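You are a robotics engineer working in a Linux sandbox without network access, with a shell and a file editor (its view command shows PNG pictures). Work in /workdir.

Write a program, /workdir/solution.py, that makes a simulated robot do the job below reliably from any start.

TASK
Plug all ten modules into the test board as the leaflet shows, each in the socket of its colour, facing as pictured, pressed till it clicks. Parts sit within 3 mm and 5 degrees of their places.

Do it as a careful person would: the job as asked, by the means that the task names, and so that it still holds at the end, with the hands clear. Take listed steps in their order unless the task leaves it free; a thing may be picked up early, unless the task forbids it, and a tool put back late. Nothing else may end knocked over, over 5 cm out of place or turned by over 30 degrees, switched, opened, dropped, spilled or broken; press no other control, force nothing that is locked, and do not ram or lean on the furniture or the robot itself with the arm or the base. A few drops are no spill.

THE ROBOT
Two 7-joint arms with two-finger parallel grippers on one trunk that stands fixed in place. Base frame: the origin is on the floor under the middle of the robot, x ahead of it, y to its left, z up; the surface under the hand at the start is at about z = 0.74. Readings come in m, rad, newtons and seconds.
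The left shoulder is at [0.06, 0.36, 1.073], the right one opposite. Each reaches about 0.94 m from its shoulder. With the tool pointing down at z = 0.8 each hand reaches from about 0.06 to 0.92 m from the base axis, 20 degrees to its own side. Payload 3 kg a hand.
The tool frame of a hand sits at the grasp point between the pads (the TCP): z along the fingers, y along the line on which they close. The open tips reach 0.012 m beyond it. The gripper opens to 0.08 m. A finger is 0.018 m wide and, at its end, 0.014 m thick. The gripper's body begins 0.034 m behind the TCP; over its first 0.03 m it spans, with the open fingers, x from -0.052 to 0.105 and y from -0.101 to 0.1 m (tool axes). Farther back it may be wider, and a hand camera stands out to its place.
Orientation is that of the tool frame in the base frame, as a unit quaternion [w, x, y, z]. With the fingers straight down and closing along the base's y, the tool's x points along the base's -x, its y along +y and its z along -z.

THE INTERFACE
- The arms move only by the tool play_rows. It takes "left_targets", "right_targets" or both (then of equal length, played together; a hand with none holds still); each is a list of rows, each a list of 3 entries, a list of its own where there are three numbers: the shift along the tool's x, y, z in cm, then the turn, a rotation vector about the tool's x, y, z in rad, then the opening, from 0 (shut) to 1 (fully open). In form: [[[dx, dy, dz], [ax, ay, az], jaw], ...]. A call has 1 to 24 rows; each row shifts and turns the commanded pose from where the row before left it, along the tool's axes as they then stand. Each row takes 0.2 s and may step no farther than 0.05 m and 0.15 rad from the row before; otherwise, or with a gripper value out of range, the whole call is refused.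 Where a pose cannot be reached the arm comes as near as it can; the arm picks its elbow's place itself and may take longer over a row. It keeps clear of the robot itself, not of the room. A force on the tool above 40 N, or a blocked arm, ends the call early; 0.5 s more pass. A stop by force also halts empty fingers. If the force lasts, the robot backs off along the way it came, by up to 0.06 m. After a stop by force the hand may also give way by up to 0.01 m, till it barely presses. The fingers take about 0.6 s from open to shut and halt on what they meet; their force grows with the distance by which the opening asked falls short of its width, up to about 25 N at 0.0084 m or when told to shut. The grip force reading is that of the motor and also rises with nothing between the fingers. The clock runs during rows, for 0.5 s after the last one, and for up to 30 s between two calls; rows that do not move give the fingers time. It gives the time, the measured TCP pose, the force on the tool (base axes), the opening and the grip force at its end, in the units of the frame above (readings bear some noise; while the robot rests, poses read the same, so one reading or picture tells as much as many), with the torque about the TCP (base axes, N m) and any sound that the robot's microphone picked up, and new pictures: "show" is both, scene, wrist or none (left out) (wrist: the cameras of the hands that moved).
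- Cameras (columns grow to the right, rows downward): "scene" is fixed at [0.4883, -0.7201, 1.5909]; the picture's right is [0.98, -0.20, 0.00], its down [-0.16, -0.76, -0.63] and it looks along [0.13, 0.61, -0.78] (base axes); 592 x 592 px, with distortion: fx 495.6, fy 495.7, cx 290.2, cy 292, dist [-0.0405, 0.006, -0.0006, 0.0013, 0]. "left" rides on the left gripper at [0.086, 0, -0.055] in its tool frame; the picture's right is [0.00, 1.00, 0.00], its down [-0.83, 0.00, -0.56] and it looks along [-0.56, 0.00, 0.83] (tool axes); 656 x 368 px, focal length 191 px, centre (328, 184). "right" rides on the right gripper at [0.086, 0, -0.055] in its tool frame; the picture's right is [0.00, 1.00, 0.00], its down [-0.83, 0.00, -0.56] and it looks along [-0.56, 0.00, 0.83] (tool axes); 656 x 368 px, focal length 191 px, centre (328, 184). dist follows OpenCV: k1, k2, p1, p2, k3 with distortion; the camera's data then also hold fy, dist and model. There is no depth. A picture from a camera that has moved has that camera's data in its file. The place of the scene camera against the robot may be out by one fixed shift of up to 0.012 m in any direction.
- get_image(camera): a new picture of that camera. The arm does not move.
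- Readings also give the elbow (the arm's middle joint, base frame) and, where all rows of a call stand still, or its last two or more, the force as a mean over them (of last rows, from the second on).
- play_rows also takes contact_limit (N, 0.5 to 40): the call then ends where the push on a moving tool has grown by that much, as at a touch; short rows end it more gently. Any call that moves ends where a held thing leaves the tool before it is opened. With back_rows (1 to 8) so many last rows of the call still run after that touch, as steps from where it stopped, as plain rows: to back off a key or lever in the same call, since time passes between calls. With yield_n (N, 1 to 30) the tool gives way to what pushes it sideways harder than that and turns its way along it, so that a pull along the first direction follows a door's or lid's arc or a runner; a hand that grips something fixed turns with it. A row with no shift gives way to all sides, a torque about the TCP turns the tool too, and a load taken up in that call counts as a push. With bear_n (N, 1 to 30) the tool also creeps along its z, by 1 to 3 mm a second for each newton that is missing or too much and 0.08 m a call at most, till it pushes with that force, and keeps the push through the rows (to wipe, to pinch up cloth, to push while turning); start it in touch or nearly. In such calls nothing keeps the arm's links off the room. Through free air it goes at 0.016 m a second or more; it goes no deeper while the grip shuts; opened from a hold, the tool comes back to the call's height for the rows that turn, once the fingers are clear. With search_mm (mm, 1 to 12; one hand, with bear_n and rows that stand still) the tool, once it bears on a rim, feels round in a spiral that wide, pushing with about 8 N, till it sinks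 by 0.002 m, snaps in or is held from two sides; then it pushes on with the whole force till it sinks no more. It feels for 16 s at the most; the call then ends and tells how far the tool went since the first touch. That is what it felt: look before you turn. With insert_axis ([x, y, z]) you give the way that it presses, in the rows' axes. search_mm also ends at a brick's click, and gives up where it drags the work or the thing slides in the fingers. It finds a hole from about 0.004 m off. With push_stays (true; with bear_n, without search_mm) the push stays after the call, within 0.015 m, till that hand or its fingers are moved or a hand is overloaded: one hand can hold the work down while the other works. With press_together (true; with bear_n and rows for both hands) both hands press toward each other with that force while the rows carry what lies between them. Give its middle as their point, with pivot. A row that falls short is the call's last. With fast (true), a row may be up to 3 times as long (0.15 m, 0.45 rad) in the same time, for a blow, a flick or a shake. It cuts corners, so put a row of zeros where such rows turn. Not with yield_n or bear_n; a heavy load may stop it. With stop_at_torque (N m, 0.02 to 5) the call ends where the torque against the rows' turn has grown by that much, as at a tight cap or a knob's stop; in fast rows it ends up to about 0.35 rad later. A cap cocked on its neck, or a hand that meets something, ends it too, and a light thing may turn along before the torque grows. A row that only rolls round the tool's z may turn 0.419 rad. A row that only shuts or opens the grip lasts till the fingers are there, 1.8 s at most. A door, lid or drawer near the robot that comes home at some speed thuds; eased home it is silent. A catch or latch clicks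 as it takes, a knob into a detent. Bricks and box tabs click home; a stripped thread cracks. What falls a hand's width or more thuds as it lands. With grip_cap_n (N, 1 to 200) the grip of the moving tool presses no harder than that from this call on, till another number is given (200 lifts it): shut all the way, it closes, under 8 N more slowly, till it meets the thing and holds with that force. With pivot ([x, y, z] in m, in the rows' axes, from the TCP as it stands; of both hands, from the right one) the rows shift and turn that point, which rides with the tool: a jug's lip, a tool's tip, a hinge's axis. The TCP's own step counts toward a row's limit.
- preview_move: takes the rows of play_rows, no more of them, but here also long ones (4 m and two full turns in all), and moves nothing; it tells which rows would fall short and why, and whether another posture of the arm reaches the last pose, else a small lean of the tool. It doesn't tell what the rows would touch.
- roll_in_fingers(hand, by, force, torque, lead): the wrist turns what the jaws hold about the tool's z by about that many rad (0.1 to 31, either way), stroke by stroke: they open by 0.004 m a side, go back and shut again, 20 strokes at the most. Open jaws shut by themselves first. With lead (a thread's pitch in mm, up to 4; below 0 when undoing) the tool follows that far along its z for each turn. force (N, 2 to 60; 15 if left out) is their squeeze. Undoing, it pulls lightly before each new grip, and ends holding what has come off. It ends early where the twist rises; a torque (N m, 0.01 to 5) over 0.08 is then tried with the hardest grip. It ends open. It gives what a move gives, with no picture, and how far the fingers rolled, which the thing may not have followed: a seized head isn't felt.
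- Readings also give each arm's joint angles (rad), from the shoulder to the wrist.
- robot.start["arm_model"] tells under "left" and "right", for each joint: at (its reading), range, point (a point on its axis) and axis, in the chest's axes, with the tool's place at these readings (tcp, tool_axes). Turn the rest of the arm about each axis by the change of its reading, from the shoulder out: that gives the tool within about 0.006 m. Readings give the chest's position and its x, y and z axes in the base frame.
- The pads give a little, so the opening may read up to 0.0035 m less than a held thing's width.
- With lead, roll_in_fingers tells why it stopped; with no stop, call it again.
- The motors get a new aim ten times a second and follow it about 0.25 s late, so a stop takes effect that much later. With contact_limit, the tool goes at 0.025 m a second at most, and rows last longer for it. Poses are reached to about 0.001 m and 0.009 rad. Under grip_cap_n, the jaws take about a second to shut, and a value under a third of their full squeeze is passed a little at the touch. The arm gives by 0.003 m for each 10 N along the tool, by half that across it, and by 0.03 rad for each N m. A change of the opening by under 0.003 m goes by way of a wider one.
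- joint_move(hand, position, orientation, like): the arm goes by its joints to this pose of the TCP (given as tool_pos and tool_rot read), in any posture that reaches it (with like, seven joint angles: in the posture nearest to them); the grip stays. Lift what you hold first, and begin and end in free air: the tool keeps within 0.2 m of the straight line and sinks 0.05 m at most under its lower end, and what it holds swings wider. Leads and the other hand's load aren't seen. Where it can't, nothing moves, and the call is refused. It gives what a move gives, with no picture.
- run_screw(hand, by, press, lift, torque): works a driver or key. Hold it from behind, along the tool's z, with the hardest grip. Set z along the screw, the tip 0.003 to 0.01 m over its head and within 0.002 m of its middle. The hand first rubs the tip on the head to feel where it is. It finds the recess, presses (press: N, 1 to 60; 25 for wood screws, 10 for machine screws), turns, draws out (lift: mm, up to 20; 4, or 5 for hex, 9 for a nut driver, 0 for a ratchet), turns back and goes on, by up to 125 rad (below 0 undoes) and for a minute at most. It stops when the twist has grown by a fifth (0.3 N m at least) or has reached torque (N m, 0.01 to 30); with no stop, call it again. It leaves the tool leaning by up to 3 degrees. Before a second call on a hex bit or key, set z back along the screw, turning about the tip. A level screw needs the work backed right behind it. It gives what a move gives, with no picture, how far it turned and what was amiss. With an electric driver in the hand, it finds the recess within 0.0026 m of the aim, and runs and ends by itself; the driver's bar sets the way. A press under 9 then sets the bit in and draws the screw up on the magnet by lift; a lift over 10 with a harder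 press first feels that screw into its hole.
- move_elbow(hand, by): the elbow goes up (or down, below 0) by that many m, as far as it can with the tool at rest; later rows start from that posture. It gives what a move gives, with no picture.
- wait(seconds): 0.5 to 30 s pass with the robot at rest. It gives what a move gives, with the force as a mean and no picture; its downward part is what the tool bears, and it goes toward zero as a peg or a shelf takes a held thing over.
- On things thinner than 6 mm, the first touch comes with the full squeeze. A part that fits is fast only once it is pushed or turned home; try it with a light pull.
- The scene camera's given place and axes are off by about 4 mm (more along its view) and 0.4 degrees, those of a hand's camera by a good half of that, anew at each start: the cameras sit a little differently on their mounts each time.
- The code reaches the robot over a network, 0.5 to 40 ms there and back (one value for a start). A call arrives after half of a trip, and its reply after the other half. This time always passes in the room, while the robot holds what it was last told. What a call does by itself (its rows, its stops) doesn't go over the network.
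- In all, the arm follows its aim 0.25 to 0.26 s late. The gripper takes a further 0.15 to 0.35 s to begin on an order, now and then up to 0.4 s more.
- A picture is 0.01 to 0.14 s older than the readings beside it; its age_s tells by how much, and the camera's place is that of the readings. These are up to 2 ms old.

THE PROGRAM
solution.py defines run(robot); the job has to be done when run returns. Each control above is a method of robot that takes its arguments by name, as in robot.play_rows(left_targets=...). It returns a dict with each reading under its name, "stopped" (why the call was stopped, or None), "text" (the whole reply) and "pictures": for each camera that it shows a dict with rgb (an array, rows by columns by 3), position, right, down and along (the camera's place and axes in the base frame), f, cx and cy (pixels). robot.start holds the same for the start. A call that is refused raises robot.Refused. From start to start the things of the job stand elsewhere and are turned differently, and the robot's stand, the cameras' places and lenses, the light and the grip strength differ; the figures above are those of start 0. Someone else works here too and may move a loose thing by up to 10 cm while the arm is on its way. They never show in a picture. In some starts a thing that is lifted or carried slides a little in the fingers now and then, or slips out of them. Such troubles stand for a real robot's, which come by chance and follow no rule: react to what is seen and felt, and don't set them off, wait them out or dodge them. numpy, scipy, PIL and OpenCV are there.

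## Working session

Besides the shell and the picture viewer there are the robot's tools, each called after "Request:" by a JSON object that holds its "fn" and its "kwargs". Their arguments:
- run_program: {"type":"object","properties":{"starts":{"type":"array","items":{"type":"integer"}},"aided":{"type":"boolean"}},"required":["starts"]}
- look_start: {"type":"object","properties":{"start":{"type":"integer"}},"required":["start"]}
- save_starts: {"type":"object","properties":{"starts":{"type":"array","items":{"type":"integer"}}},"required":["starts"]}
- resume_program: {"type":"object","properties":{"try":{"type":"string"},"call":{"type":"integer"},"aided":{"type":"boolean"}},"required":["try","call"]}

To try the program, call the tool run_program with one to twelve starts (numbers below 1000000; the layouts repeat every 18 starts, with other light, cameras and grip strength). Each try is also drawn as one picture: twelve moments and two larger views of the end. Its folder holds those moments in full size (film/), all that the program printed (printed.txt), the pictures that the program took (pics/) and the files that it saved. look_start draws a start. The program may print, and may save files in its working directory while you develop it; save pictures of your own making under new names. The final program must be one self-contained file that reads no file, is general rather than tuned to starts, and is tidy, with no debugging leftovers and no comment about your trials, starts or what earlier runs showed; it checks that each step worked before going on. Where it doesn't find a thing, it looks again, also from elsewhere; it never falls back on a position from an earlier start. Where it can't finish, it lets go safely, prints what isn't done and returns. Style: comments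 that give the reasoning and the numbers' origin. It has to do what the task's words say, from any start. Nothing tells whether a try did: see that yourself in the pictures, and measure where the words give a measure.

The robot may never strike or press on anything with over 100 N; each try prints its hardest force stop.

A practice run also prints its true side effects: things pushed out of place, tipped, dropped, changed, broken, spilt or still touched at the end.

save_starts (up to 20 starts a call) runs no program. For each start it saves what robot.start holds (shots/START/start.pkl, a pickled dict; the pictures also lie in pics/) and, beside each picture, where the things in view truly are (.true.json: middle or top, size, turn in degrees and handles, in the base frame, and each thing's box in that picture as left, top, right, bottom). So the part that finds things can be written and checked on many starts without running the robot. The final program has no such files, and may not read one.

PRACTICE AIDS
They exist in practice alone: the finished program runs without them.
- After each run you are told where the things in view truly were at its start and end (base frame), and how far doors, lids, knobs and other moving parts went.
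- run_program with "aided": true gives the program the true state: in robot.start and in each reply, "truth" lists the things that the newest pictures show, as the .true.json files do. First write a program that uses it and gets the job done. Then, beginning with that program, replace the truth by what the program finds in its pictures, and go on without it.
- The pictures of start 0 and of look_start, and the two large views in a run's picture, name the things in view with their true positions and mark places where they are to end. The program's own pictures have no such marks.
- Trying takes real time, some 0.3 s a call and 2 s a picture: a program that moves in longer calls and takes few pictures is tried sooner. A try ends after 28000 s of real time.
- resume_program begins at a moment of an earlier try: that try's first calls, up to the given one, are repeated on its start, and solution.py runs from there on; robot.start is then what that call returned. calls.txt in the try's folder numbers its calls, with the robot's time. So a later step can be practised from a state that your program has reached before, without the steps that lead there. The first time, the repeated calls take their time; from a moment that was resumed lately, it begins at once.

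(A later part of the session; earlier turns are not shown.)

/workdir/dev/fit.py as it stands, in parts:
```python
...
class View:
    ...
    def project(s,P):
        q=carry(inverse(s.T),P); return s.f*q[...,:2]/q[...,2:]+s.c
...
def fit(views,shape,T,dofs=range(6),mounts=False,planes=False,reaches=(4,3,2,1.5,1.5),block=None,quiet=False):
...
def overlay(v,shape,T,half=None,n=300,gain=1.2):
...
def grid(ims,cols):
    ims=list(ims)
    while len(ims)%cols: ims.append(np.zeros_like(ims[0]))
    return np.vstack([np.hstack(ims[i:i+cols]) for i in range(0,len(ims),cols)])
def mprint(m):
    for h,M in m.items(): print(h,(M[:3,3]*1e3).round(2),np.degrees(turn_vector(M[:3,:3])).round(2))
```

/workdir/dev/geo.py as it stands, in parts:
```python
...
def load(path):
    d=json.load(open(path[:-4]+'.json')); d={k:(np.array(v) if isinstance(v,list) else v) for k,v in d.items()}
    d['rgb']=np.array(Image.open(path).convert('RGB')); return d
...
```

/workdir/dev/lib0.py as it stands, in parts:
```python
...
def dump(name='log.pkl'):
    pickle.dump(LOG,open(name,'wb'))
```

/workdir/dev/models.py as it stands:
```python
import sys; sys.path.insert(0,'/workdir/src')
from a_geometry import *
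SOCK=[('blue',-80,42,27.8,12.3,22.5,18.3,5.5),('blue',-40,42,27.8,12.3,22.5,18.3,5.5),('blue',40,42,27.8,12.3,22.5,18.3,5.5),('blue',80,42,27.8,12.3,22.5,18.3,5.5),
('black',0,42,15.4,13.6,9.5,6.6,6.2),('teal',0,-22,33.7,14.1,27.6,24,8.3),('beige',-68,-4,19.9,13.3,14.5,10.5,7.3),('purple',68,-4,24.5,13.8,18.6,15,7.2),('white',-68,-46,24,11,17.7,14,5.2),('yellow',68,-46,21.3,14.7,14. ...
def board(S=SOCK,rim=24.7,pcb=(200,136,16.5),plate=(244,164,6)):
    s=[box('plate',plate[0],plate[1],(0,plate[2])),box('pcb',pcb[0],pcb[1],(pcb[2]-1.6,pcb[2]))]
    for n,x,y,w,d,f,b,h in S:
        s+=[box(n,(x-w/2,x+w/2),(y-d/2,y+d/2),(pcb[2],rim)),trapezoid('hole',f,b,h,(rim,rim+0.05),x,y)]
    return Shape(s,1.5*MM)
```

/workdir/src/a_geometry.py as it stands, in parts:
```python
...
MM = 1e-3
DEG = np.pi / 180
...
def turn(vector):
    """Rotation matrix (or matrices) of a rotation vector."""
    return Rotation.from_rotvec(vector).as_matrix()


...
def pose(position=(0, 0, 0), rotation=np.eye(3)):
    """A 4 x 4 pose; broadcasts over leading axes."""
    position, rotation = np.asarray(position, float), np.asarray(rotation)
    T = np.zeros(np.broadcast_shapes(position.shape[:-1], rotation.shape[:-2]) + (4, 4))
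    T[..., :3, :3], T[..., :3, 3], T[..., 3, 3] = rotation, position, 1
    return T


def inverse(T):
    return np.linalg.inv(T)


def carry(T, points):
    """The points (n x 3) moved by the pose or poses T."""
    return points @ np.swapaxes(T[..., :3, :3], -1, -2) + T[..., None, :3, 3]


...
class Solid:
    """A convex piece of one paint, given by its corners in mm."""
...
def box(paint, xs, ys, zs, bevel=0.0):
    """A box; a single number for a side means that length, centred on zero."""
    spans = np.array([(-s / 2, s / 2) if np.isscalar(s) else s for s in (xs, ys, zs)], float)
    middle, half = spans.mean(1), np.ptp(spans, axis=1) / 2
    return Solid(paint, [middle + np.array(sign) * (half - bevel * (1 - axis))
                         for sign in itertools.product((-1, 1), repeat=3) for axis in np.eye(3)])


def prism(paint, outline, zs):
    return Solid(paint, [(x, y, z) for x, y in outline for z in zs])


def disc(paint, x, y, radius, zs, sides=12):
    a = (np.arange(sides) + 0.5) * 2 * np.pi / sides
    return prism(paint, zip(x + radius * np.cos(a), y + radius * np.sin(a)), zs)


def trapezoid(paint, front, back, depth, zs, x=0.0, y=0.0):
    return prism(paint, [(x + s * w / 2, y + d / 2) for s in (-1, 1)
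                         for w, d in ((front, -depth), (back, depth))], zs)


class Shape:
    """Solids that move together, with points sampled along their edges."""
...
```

View /workdir/v3.png

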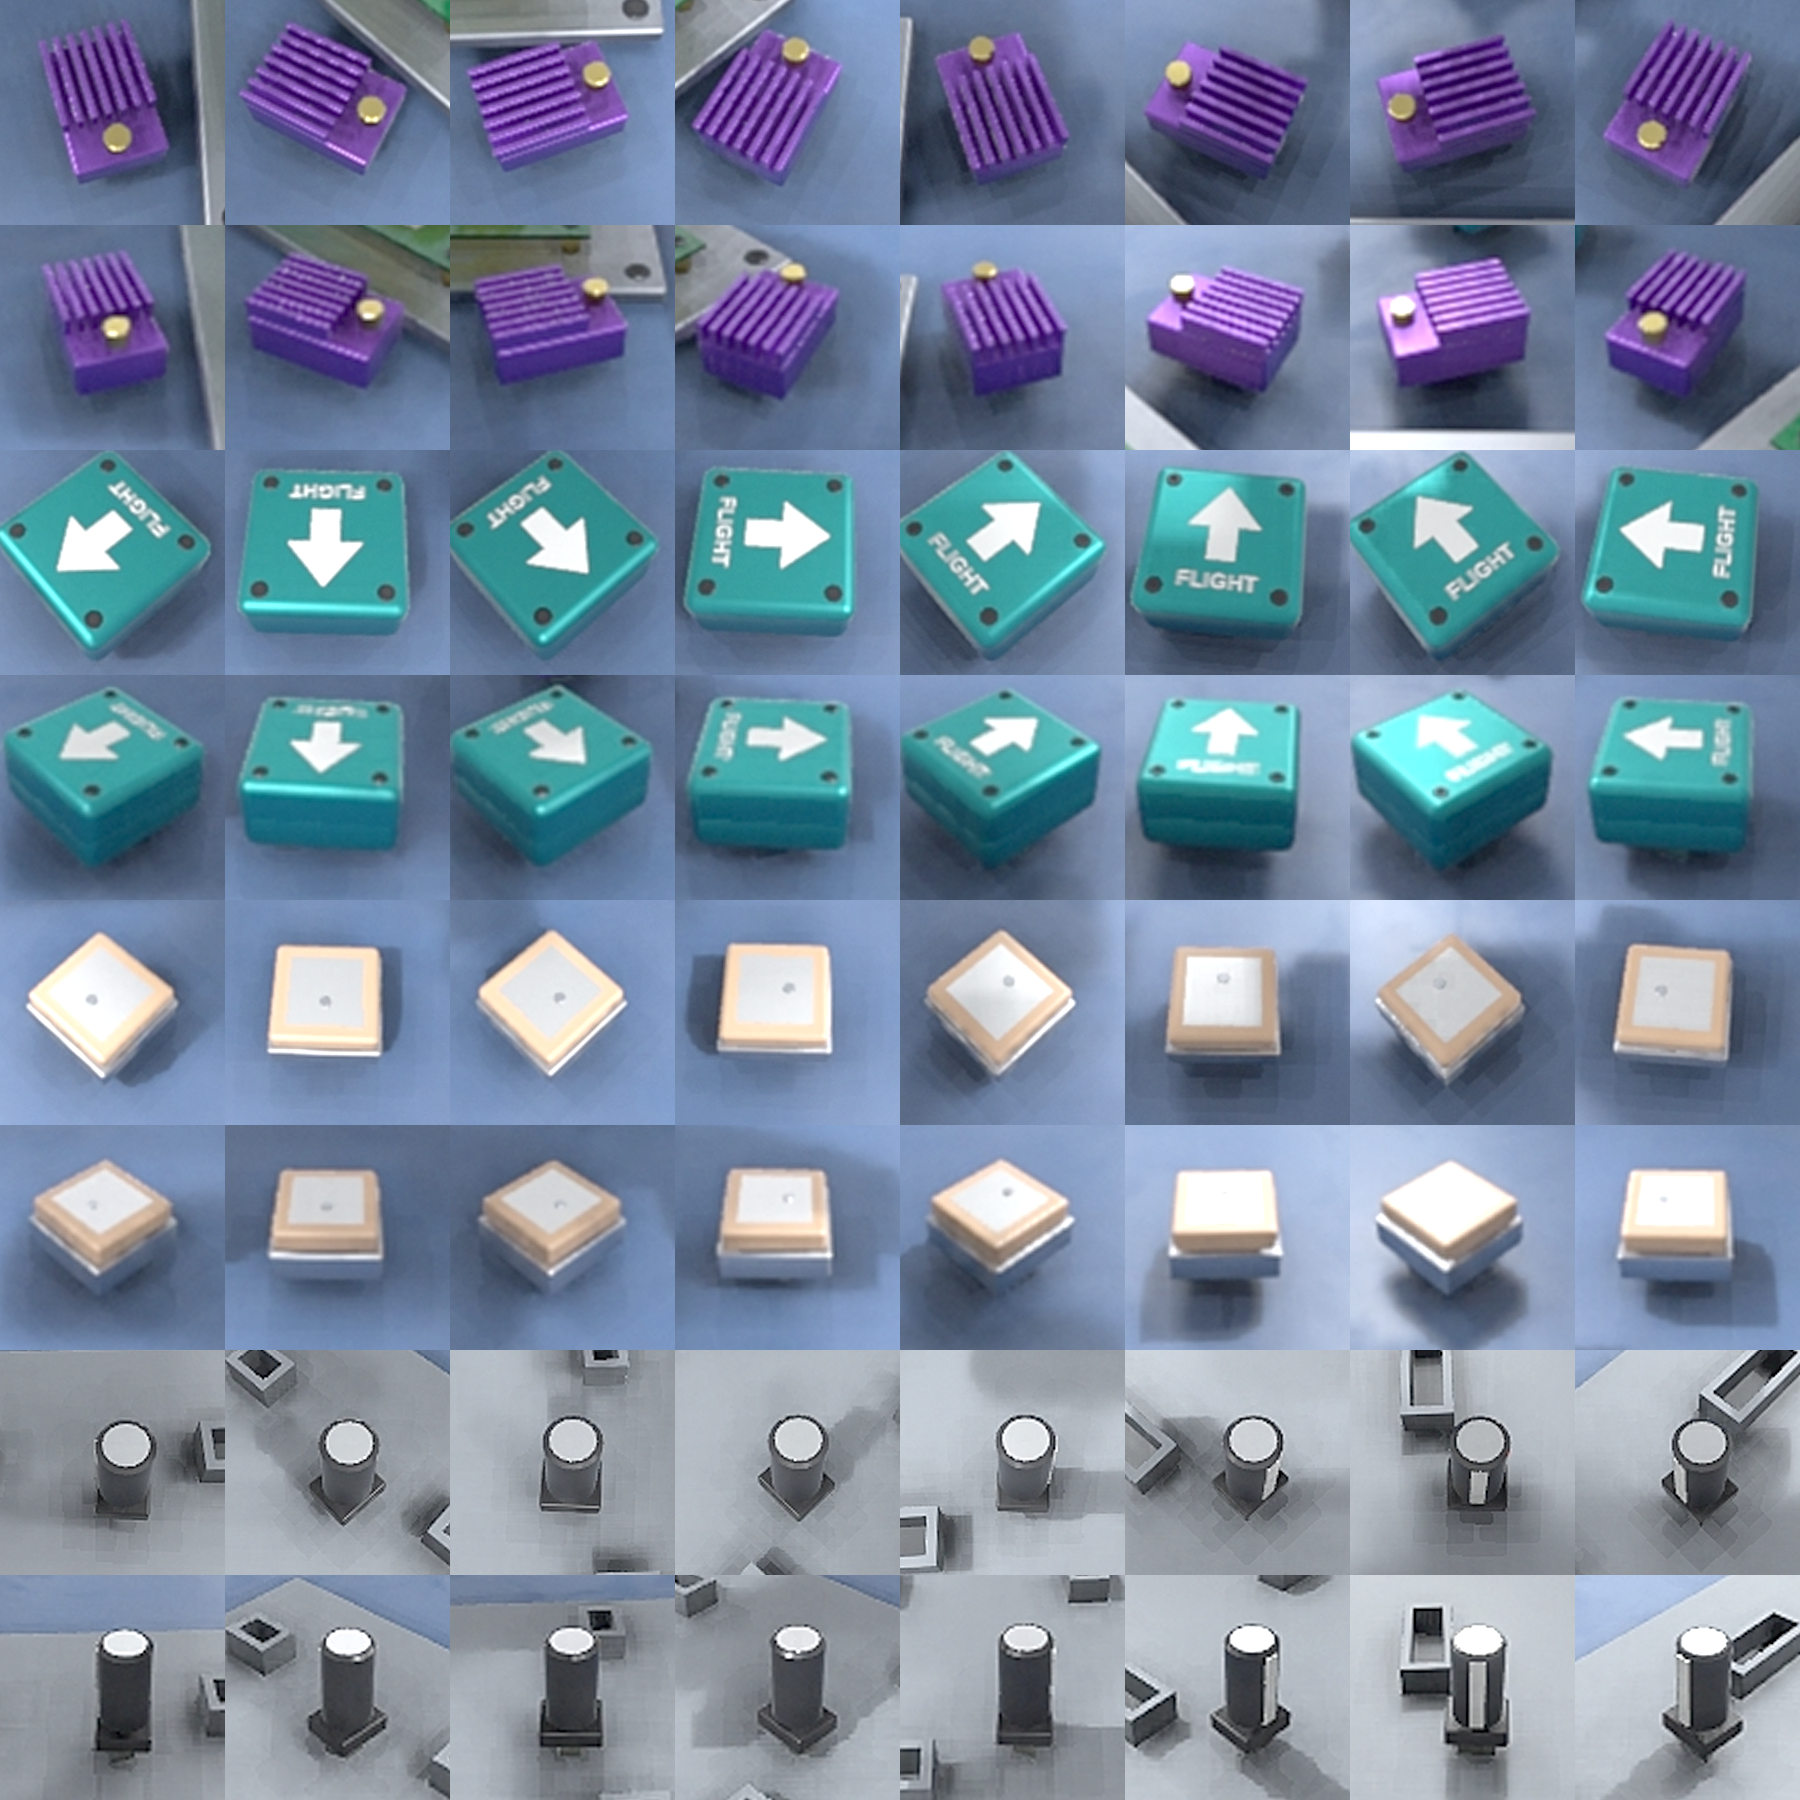

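View /workdir/v.png

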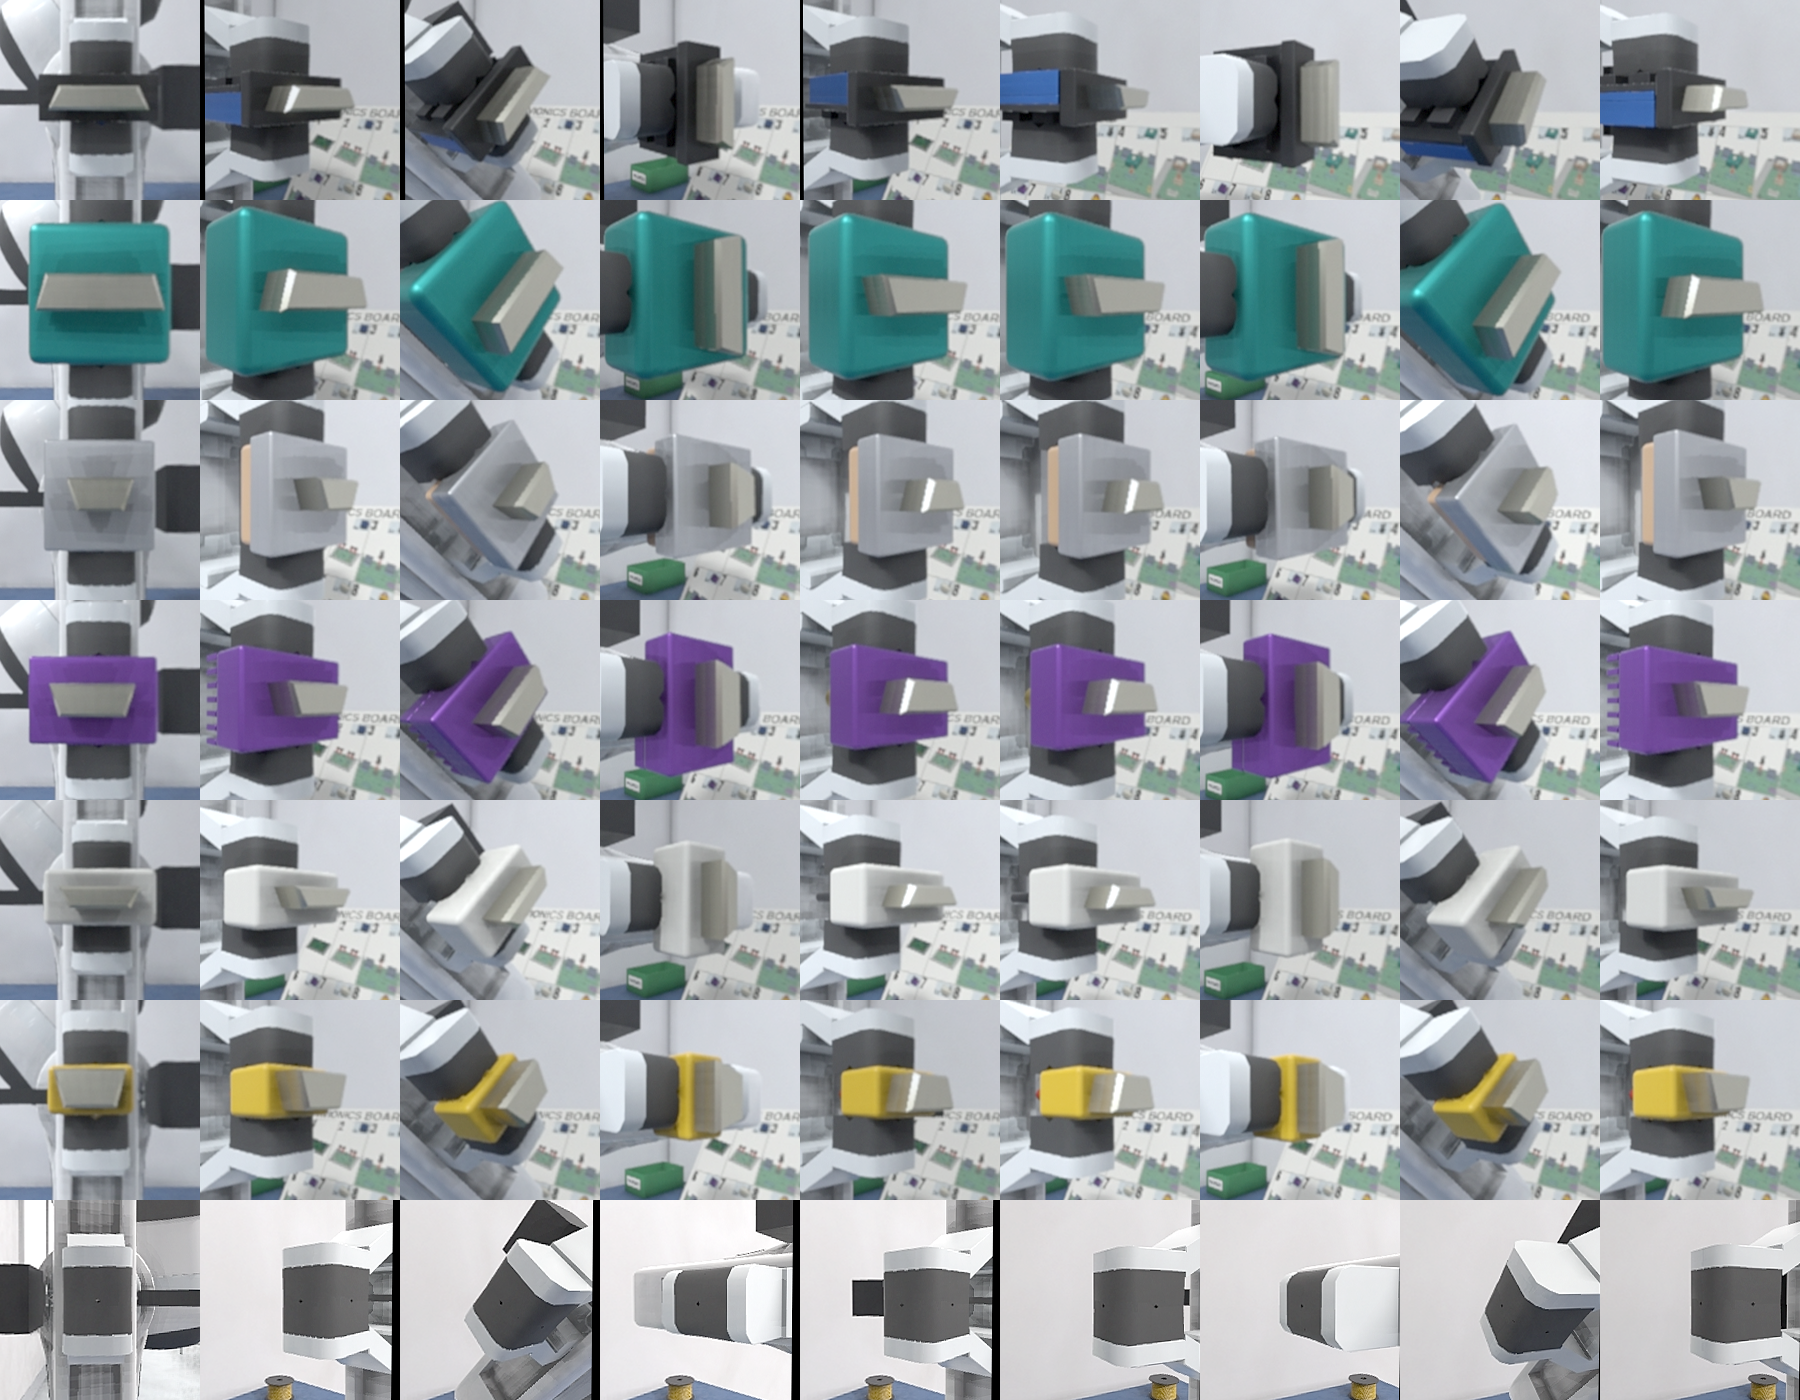

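```bash
cd /workdir/dev; cat > mods.py <<'E'
from models import *
def pin(f,b,d): return trapezoid('pin',f,b,d,(0,8))
def loop():
    out=[]
    a=np.radians([0,45,90,135,180]); path=[(4.3,25,0)]+[(4.3*np.cos(t),29.5+4.3*np.sin(t),t) for t in a]+[(-4.3,25,np.pi)]
    ring=lambda x,z,t:[(x+2.1*np.cos(u)*np.cos(t),2.1*np.sin(u),z+2.1*np.cos(u)*np.sin(t)) for u in np.arange(8)*np.pi/4+np.pi/8]
    return [Solid('red',ring(*p)+ring(*q)) for p,q in zip(path,path[1:])]
M={
'blue':[pin(22,18,5),box('black',30,12,(8,11)),box('black',30,(1,2.6),(11,36)),box('blue',28,(-6,1),(12,35))]+[box('chip',(x-3,x+3),(2.6,5),(z-3.5,z+3.5)) for x in(-9,0,9) for z in (18.5,29)],
'black':[pin(9,6,6),box('black',16,14,(8,11)),disc('black',0,0,6.6,(11,35.8)),disc('white',0,0,5.3,(35.8,36)),box('white',3.6,(-6.7,-6),(13,34))],
'teal':[pin(27,23.5,8),box('teal',36,36,(8,28),1.5),prism('white',[(-8.5,1),(8.5,1),(0,12)],(28,28.1)),box('white',6.4,(-7,1),(28,28.1))]+[disc('black',a*13.5,b*13.5,1.7,(28,28.2),8) for a in(-1,1) for b in (-1,1)],
'beige':[pin(14,10,7),box('metal',26,26,(8,16)),box('beige',24,24,(16,21),0.7),box('patch',17,17,(21,21.1)),disc('dot',0,-2.5,1.3,(21.1,21.6),8)],
'purple':[pin(18,14.5,6.8),box('purple',32,22,(8,20)),box('purple',(-16,6),21,(20,24)),disc('gold',11,0,3,(20,24))],
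'white':[pin(17,13.5,5),box('white',28,14,(8,23),1),disc('gold',9.5,0,2.6,(23,26),6),disc('black',9.5,0,1.6,(26,37),8)],
'yellow':[pin(14.5,11,8),box('yellow',21,12,(8,25),1)]+loop(),
}
S={k:Shape(v,0.8*MM) for k,v in M.items()}
E
cat > fitmods.py <<'E'
from fit import *
from mods import *
L=pickle.load(open('../runs/006_start11/log.pkl','rb'))
m={'left':np.eye(4),'right':np.eye(4)}
vs=[View(p,h,m) for r in L for h,p in r['pictures'].items()]
import os
if not os.path.exists('m11.pkl'):
    B=board(); T=pose((0.660,0.110,0.74),turn(Z*(-90*DEG)))
    bv=vs[:12]+vs[-6:]
    T=fit(bv,B,T,dofs=(0,1,5),mounts=True,reaches=(8,6,5,4,3,3,2,2,1.5)); mprint(m); pickle.dump(m,open('m11.pkl','wb'))
m.update(pickle.load(open('m11.pkl','rb')))
P=dict(blue=(0.506,0.357,90),yellow=(0.478,0.15,-77),white=(0.567,0.153,-133),purple=(0.553,0.021,-72),teal=(0.478,0.028,130),beige=(0.375,0.041,-47),black=(0.741,-0.22,88))
ims=[]
for k,(n,(x,y,a)) in enumerate(P.items()):
    if sys.argv[1:] and n not in sys.argv[1:]: continue
    print('==',n)
    v=vs[12+16*k:28+16*k]; T=pose((x,y,0.746 if n=='black' else 0.74),turn(Z*a*DEG))
    m0=dict(m)
    T=fit(v,S[n],T,dofs=(0,1,5),reaches=(5,4,3,2,2),quiet=True)
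    T=fit(v,S[n],T,dofs=(0,1,5),reaches=(3,2.5,2,2),mounts=False)
    fit(v,S[n],T,dofs=(),reaches=(2.5,),planes=True)
    m.update(m0)
    ims+=[overlay(v[i],S[n],T,n=300) for i in (0,2,5,9,11,14)]
Image.fromarray(grid(ims,6)).save('../v.png')
E
python3 fitmods.py
```

```text
n 35151 w 0.81 med 0.424 pos [660.09 109.92 740.  ] rot [  0.     0.   -90.87]
left [-2.22 -0.27 -0.09] [ 0.14 -0.46  0.77]
right [ 3.02  2.79 -0.8 ] [-0.2  -0.25  0.93]
== blue
n 6608 w 0.71 med 0.706 pos [506.09 357.08 740.  ] rot [-0.   -0.   89.48]
n 6609 w 0.72 med 0.541 pos [506.09 357.08 740.  ] rot [-0.   -0.   89.48]
  0 pin  -x~d-0.43 -y=-2.42
  1 black  -x=-14.85 -y=-6.13 -z=9.00 +z=10.37 +y=5.67 +x=14.92
  2 black  -x=-14.76 -y=0.92 +z=35.55 +y=2.63 +x=15.05
  3 blue  -x=-14.09 -y=-6.39 -z=12.82 +z=34.92 +y=1.01 +x=13.70
  4 chip  -x=-11.60 -y=2.53 +y=5.08 +x=-6.14
  5 chip  -x=-11.60 -y=2.88 +z=32.47 +y=5.08 +x=-5.93
  6 chip  -x=-2.89 -y=2.79 +y=5.13 +x=2.93
  7 chip  -x=-2.57 -y=2.80 +z=32.39 +y=5.10 +x=3.05
  8 chip  -x=6.07 -y=2.73 +y=5.11 +x=11.64
  9 chip  -x=6.52 -y=2.76 +z=32.33 +y=5.07 +x=11.97
== yellow
n 2387 w 0.8 med 0.436 pos [478.36 150.45 740.  ] rot [  0.    -0.   -77.48]
n 2387 w 0.8 med 0.328 pos [478.36 150.45 740.  ] rot [  0.    -0.   -77.48]
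  0 pin  -x~d-0.04 -y=-3.80 -z=0.79 +y=3.51 +x~d-0.20
  1 yellow  -x=-10.46 -y=-6.08 +y=6.14 +x=10.53
  2 red  -x=2.69 -y=-1.71 +y=1.76 +x=6.23 dr=-0.13
  4 red  -y=-1.84 +y=1.96
  5 red  -y=-1.92 +y=1.92
  6 red  -y=-1.80
  7 red  -x=-6.27 -y=-1.75 +y=1.72 +x=-2.76 dr=-0.15
== white
n 2666 w 0.82 med 0.475 pos [567.4  152.84 740.  ] rot [   0.    -0.  -133.9]
n 2666 w 0.83 med 0.32 pos [567.4  152.84 740.  ] rot [   0.    -0.  -133.9]
  1 white  -x=-13.98 -y=-7.11 +y=7.08 +x=14.10
  2 gold  -x=7.55 +z=26.43 +x=11.67
  3 black  -x=8.17 -y=-1.38 -z=25.99 +z=36.97 +y=1.36 +x=10.94 dr=-0.11
== purple
n 4498 w 0.64 med 0.642 pos [553.57  21.21 740.  ] rot [  0.     0.   -72.24]
n 4497 w 0.66 med 0.506 pos [553.57  21.21 740.  ] rot [  0.     0.   -72.24]
  1 purple  -x=-15.91 -y=-10.90 -z=9.04 +z=19.61 +y=10.96 +x=15.80
  2 purple  -x=-15.97 -y=-10.77 +z=24.29 +y=10.78 +x=5.91
  3 gold  -x=8.49 -y=-2.91 -z=20.37 +z=24.10 +y=2.81 +x=14.19 dr=-0.05
== teal
n 4701 w 0.67 med 0.632 pos [478.08  27.8  740.  ] rot [ -0.    -0.   129.54]
n 4702 w 0.7 med 0.28 pos [478.08  27.8  740.  ] rot [ -0.    -0.   129.54]
  1 teal  -x=-17.92 -y=-18.26 +y=17.63 +x=18.03
  2 white  -y=1.64 -z=28.14 +z=28.26
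  3 white  -x=-3.14 -y=-6.40 -z=28.25 +z=28.32 +x=3.17
  4 black  -x=-14.82 -y=-14.95 -z=28.15 +z=28.14 +y=-11.68 +x=-11.39 dr=0.10
  5 black  -x=-14.68 -y=11.30 -z=28.03 +z=28.07 +y=14.81 +x=-11.39 dr=0.10
  6 black  -x=11.38 -y=-14.98 -z=28.33 +z=28.33 +y=-11.77 +x=14.81 dr=0.09
  7 black  -x=11.53 -y=11.21 -z=27.99 +z=28.00 +y=14.87 +x=14.89 dr=0.14
== beige
n 5714 w 0.65 med 0.605 pos [375.11  40.67 740.  ] rot [ -0.    -0.   -47.14]
n 5714 w 0.67 med 0.416 pos [375.11  40.67 740.  ] rot [ -0.    -0.   -47.14]
  1 metal  -x=-12.93 -y=-12.87 -z=8.94 +z=15.95 +y=13.08 +x=12.99
  2 beige  -x=-12.07 -y=-12.19 +y=12.02 +x=11.95
  3 patch  -x=-8.47 -y=-8.48 -z=21.64 +z=22.06 +y=8.67 +x=8.66
  4 dot  -x=-1.19 +y=-1.53 +x=1.22 dr=-0.11
== black
n 3644 w 0.88 med 0.625 pos [ 740.98 -219.33  746.  ] rot [ 0.    0.   88.53]
n 3644 w 0.91 med 0.508 pos [ 740.98 -219.33  746.  ] rot [ 0.    0.   88.53]
  0 pin  -x~d-0.10 -y=-2.63
  1 black  -x=-8.13 -y=-6.95 -z=8.72 +z=11.06 +y=7.04 +x=7.98
  2 black  -x=-6.34 -y=-6.42 +z=35.10 +y=6.27 +x=6.46 dr=-0.02
  3 white  -x=-4.91 -y=-4.99 -z=35.96 +z=35.96 +y=4.96 +x=4.99 dr=-0.15
  4 white  -x=-1.78 -y=-6.61 +x=1.82
```

View /workdir/v.png

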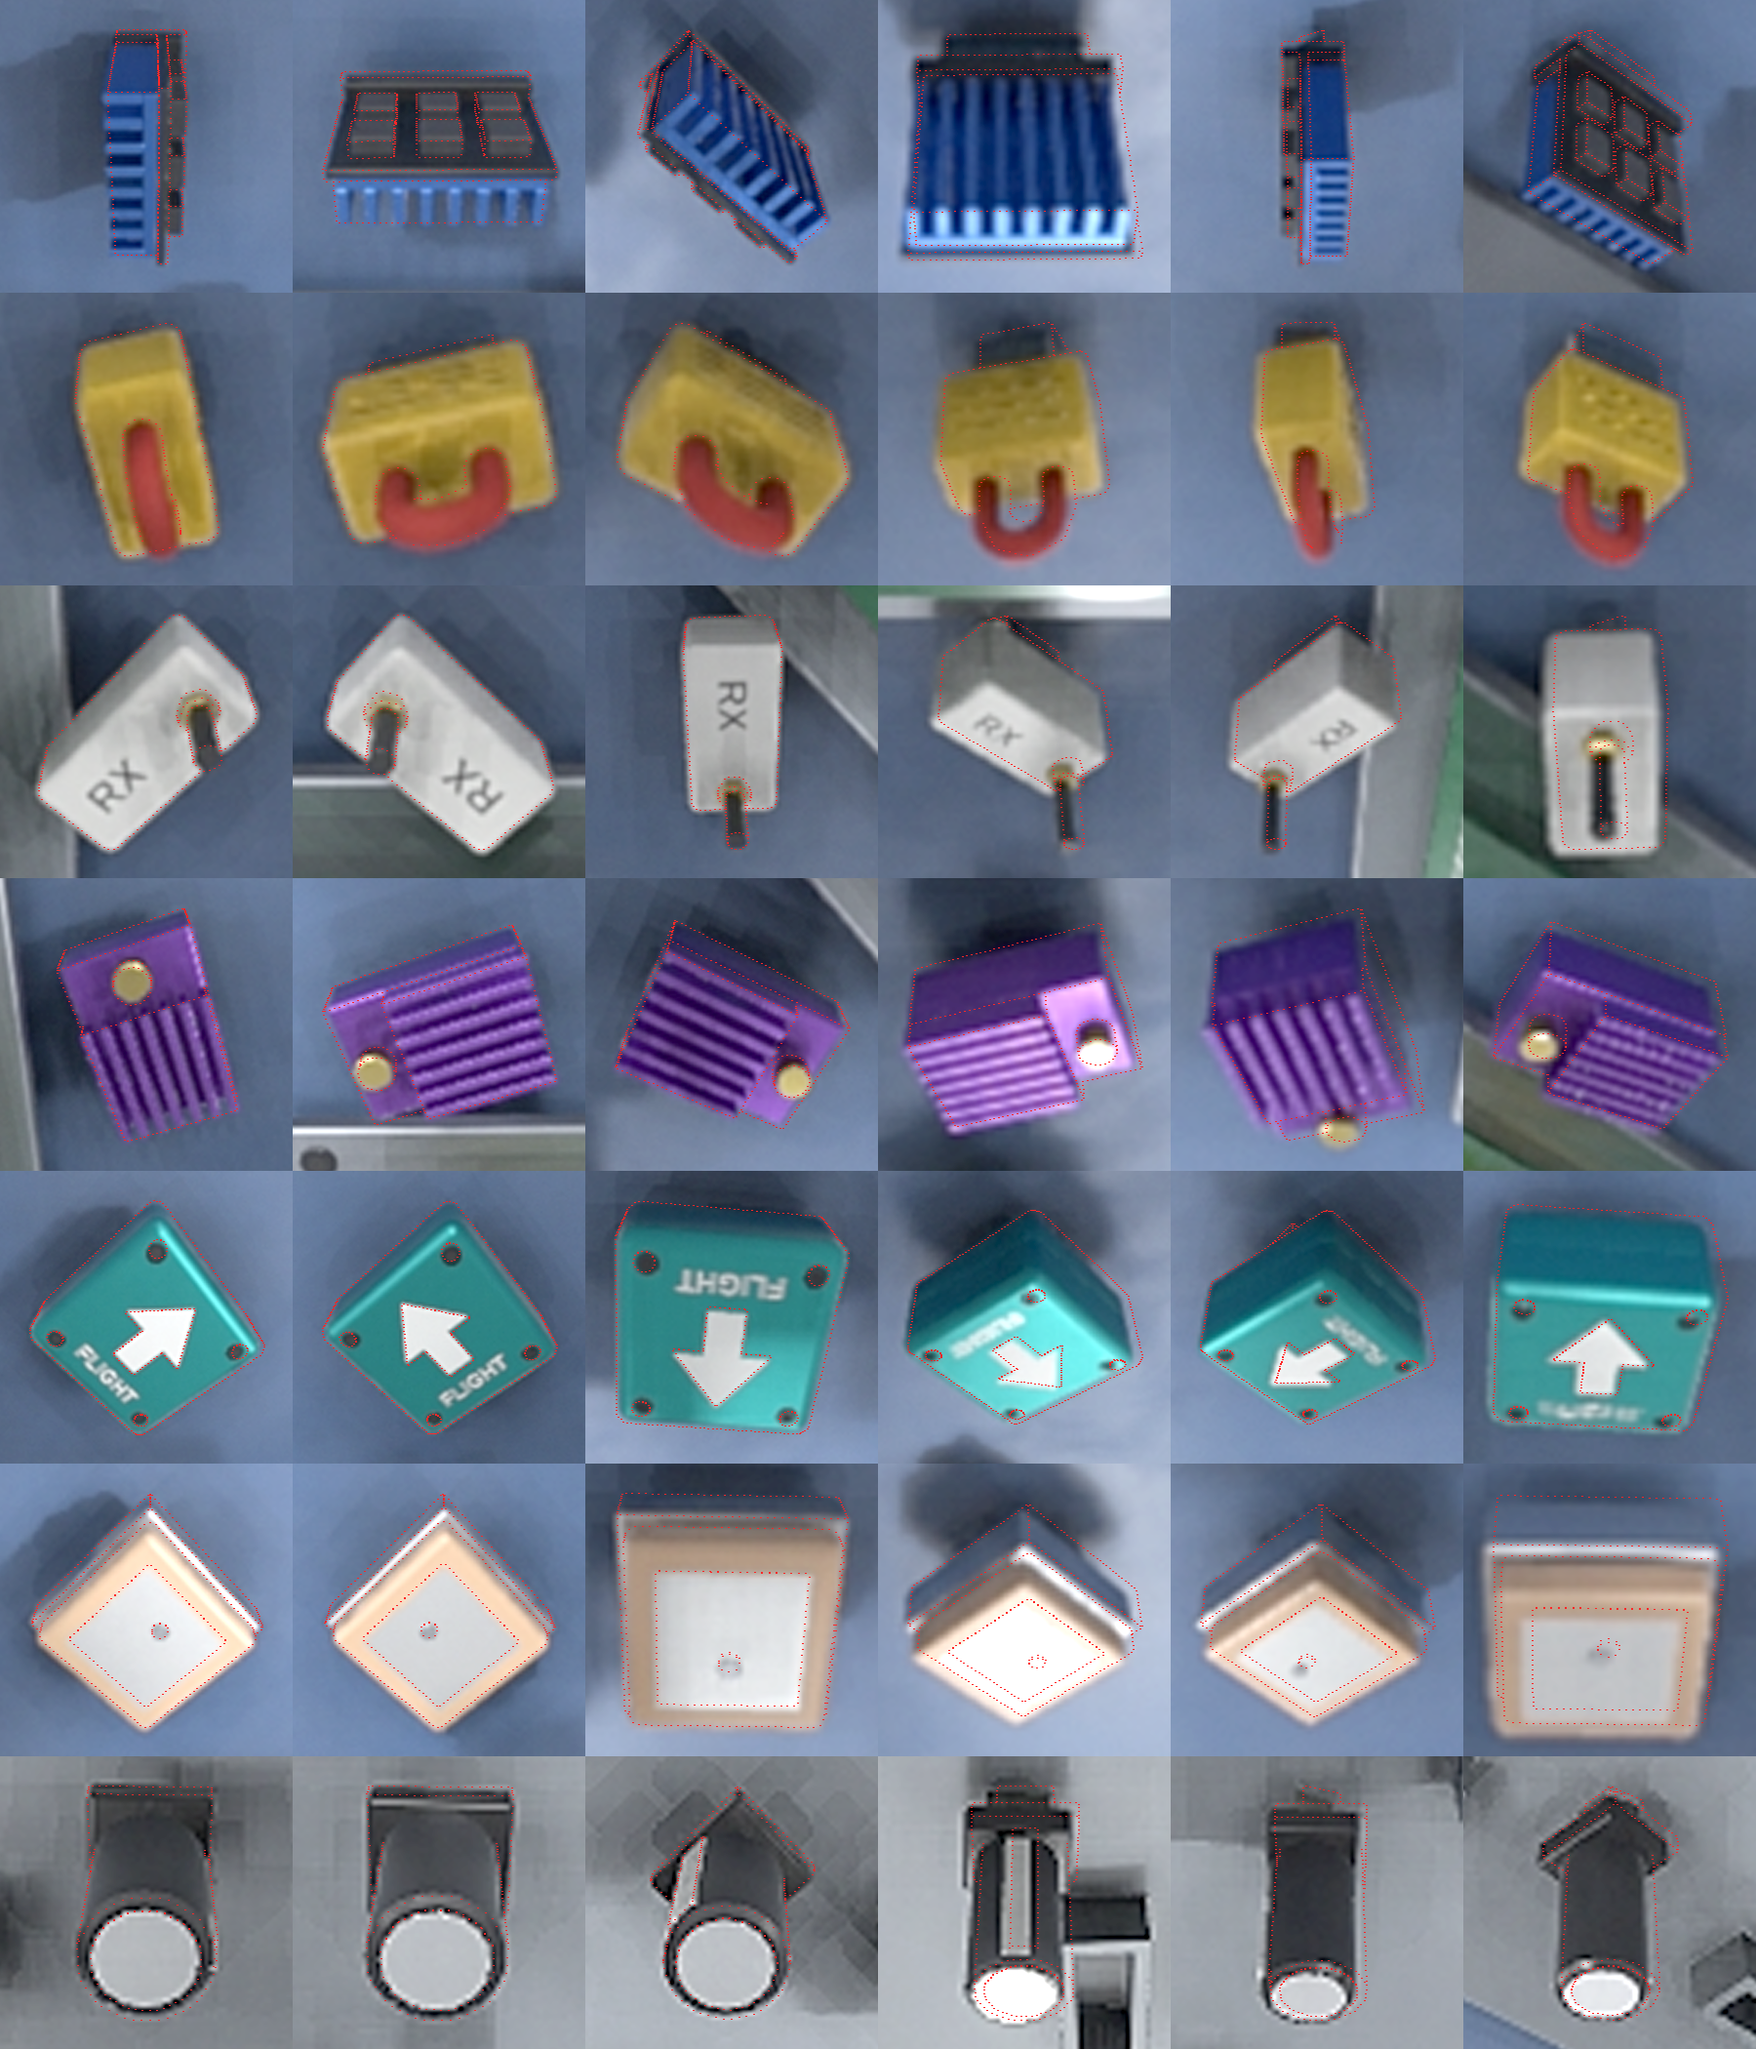

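```bash
cd /workdir
python3 - <<'E'
import pickle
d=pickle.load(open('shots/0/start.pkl','rb'))
print([k for k in d])
m=d['arm_model']
for s in m:
    print(s)
    if isinstance(m[s],dict):
        for k,v in m[s].items():
            if isinstance(v,list) and isinstance(v[0],dict):
                for j in v: print('  ',j)
            else: print(' ',k,v)
    else: print(m[s])
print(d['pictures']['left'].keys())
E
```

```text
['stopped', 'text', 't', 'left_tool_pos', 'left_tool_rot', 'left_contact_force', 'left_torque', 'left_gripper_width', 'left_gripper_force', 'left_joint angles', 'left_elbow', 'right_tool_pos', 'right_tool_rot', 'right_contact_force', 'right_torque', 'right_gripper_width', 'right_gripper_force', 'right_joint angles', 'right_elbow', 'chest position', 'chest axes', 'pictures', 'arm_model']
left
  at [0.30927, 0.13387, 0.06161, 2.09719, -0.0103, 0.91106, 0.37664]
  range [[-2.86234, 2.86234], [-1.72788, 1.72788], [-2.86234, 2.86234], [0.10472, 3.03687], [-2.86234, 2.86234], [-0.57596, 3.12414], [-3.64774, 2.07694]]
  point [[0.06, 0.36, 0.0], [0.06, 0.36, 0.0], [0.1002, 0.3472, 0.3132], [0.1763, 0.3175, 0.3022], [0.5058, 0.1881, 0.132], [0.5058, 0.1881, 0.132], [0.5876, 0.1557, 0.025]]
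  axis [[0.0, 0.0, -1.0], [0.3043, 0.9526, 0.0], [-0.1271, 0.0406, -0.9911], [0.3619, 0.9322, -0.0082], [-0.7347, 0.2906, 0.613], [0.3678, 0.9299, 0.0], [0.0001, 0.0, 1.0]]
  slides [False, False, False, False, False, False, False]
  tcp [0.5876, 0.1557, -0.075]
  tool_axes [[-1.0, 0.0, 0.0001], [0.0, 1.0, 0.0], [-0.0001, 0.0, -1.0]]
right
  at [0.09774, 0.11729, 0.0295, 2.10399, -0.00436, 0.92049, 0.1295]
  range [[-2.86234, 2.86234], [-1.72788, 1.72788], [-2.86234, 2.86234], [0.10472, 3.03687], [-2.86234, 2.86234], [-0.57596, 3.12414], [-3.64774, 2.07694]]
  point [[0.06, -0.36, 0.0], [0.06, -0.36, 0.0], [0.0968, -0.3564, 0.3138], [0.1781, -0.346, 0.3042], [0.5307, -0.3004, 0.1373], [0.5307, -0.3004, 0.1373], [0.6179, -0.289, 0.0303]]
  axis [[0.0, 0.0, 1.0], [-0.0975, 0.9952, 0.0], [0.1164, 0.0114, 0.9931], [-0.1267, 0.9919, 0.0035], [0.7892, 0.1029, -0.6055], [-0.1293, 0.9916, 0.0], [0.0, 0.0, -1.0]]
  slides [False, False, False, False, False, False, False]
  tcp [0.6179, -0.289, -0.0697]
  tool_axes [[-1.0, -0.0001, 0.0], [-0.0001, 1.0, 0.0], [0.0, 0.0, -1.0]]
dict_keys(['position', 'right', 'down', 'along', 'f', 'cx', 'cy', 'age_s', 'rgb'])
```

View /workdir/v2.png

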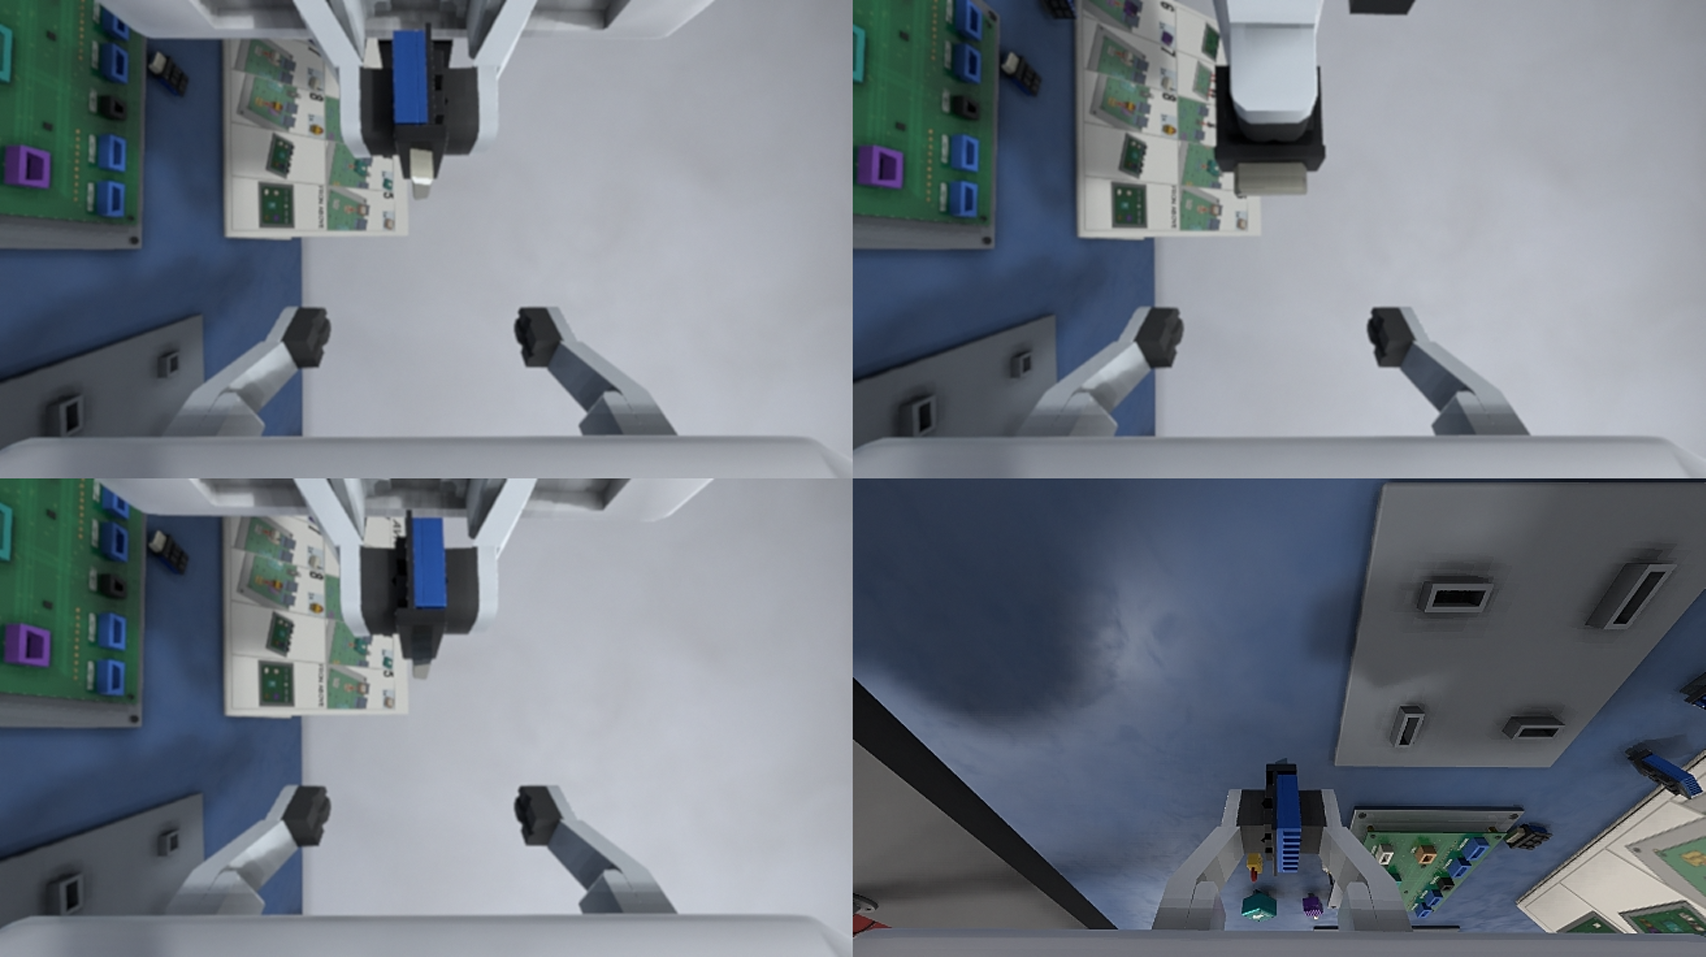

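```bash
cd /workdir/dev; cat > fing.py <<'E'
from fit import *
L=pickle.load(open('../runs/009_start29/log.pkl','rb'))
m={'left':pose(np.array([-0.53,-0.44,0.78])*MM,turn(np.radians([-0.13,-0.28,-0.12]))),'right':pose(np.array([1.07,0.71,-2.1])*MM,turn(np.radians([-0.07,0.18,0.04])))}
def tool(r,s):
    q=r[s+'_tool_rot']; return pose(r[s+'_tool_pos'],Rotation.from_quat(q[1:]+q[:1]).as_matrix())
ims=[]
for r in [r for r in L if r['tag']=='hand']:
    v=View(r['pictures']['right'],'right',m); T=tool(r,'left'); e=(inverse(T)@v.T)[:3,3]; print(e*1e3,r['left_gripper_width'])
    a,b=np.meshgrid(np.linspace(-60,60,600),np.linspace(-60,30,450))
    if abs(e[0])>abs(e[1]): P=np.stack([a*0+9*np.sign(e[0]),a,b],-1)
    else: P=np.stack([a,a*0+20*np.sign(e[1]),b],-1)
    uv=v.project(carry(T,P.reshape(-1,3)*MM)).reshape(450,600,2).astype(np.float32)
    im=cv2.remap(v.rgb,uv[...,0],uv[...,1],cv2.INTER_CUBIC)
    im[::50,::3]=(255,0,0); im[::3,::50]=(255,0,0); im[300,:]=(0,255,0); im[:,300]=(0,255,0)
    ims.append(im)
Image.fromarray(grid(ims,3)).save('../v.png')
E
python3 fing.py
```

```text
[70.16118658  1.75009319 40.72428428] 0.0115
[  2.35283044 -70.30043078  40.42622953] 0.0115
[-70.55219544  -2.48750229  40.3277625 ] 0.0115
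```

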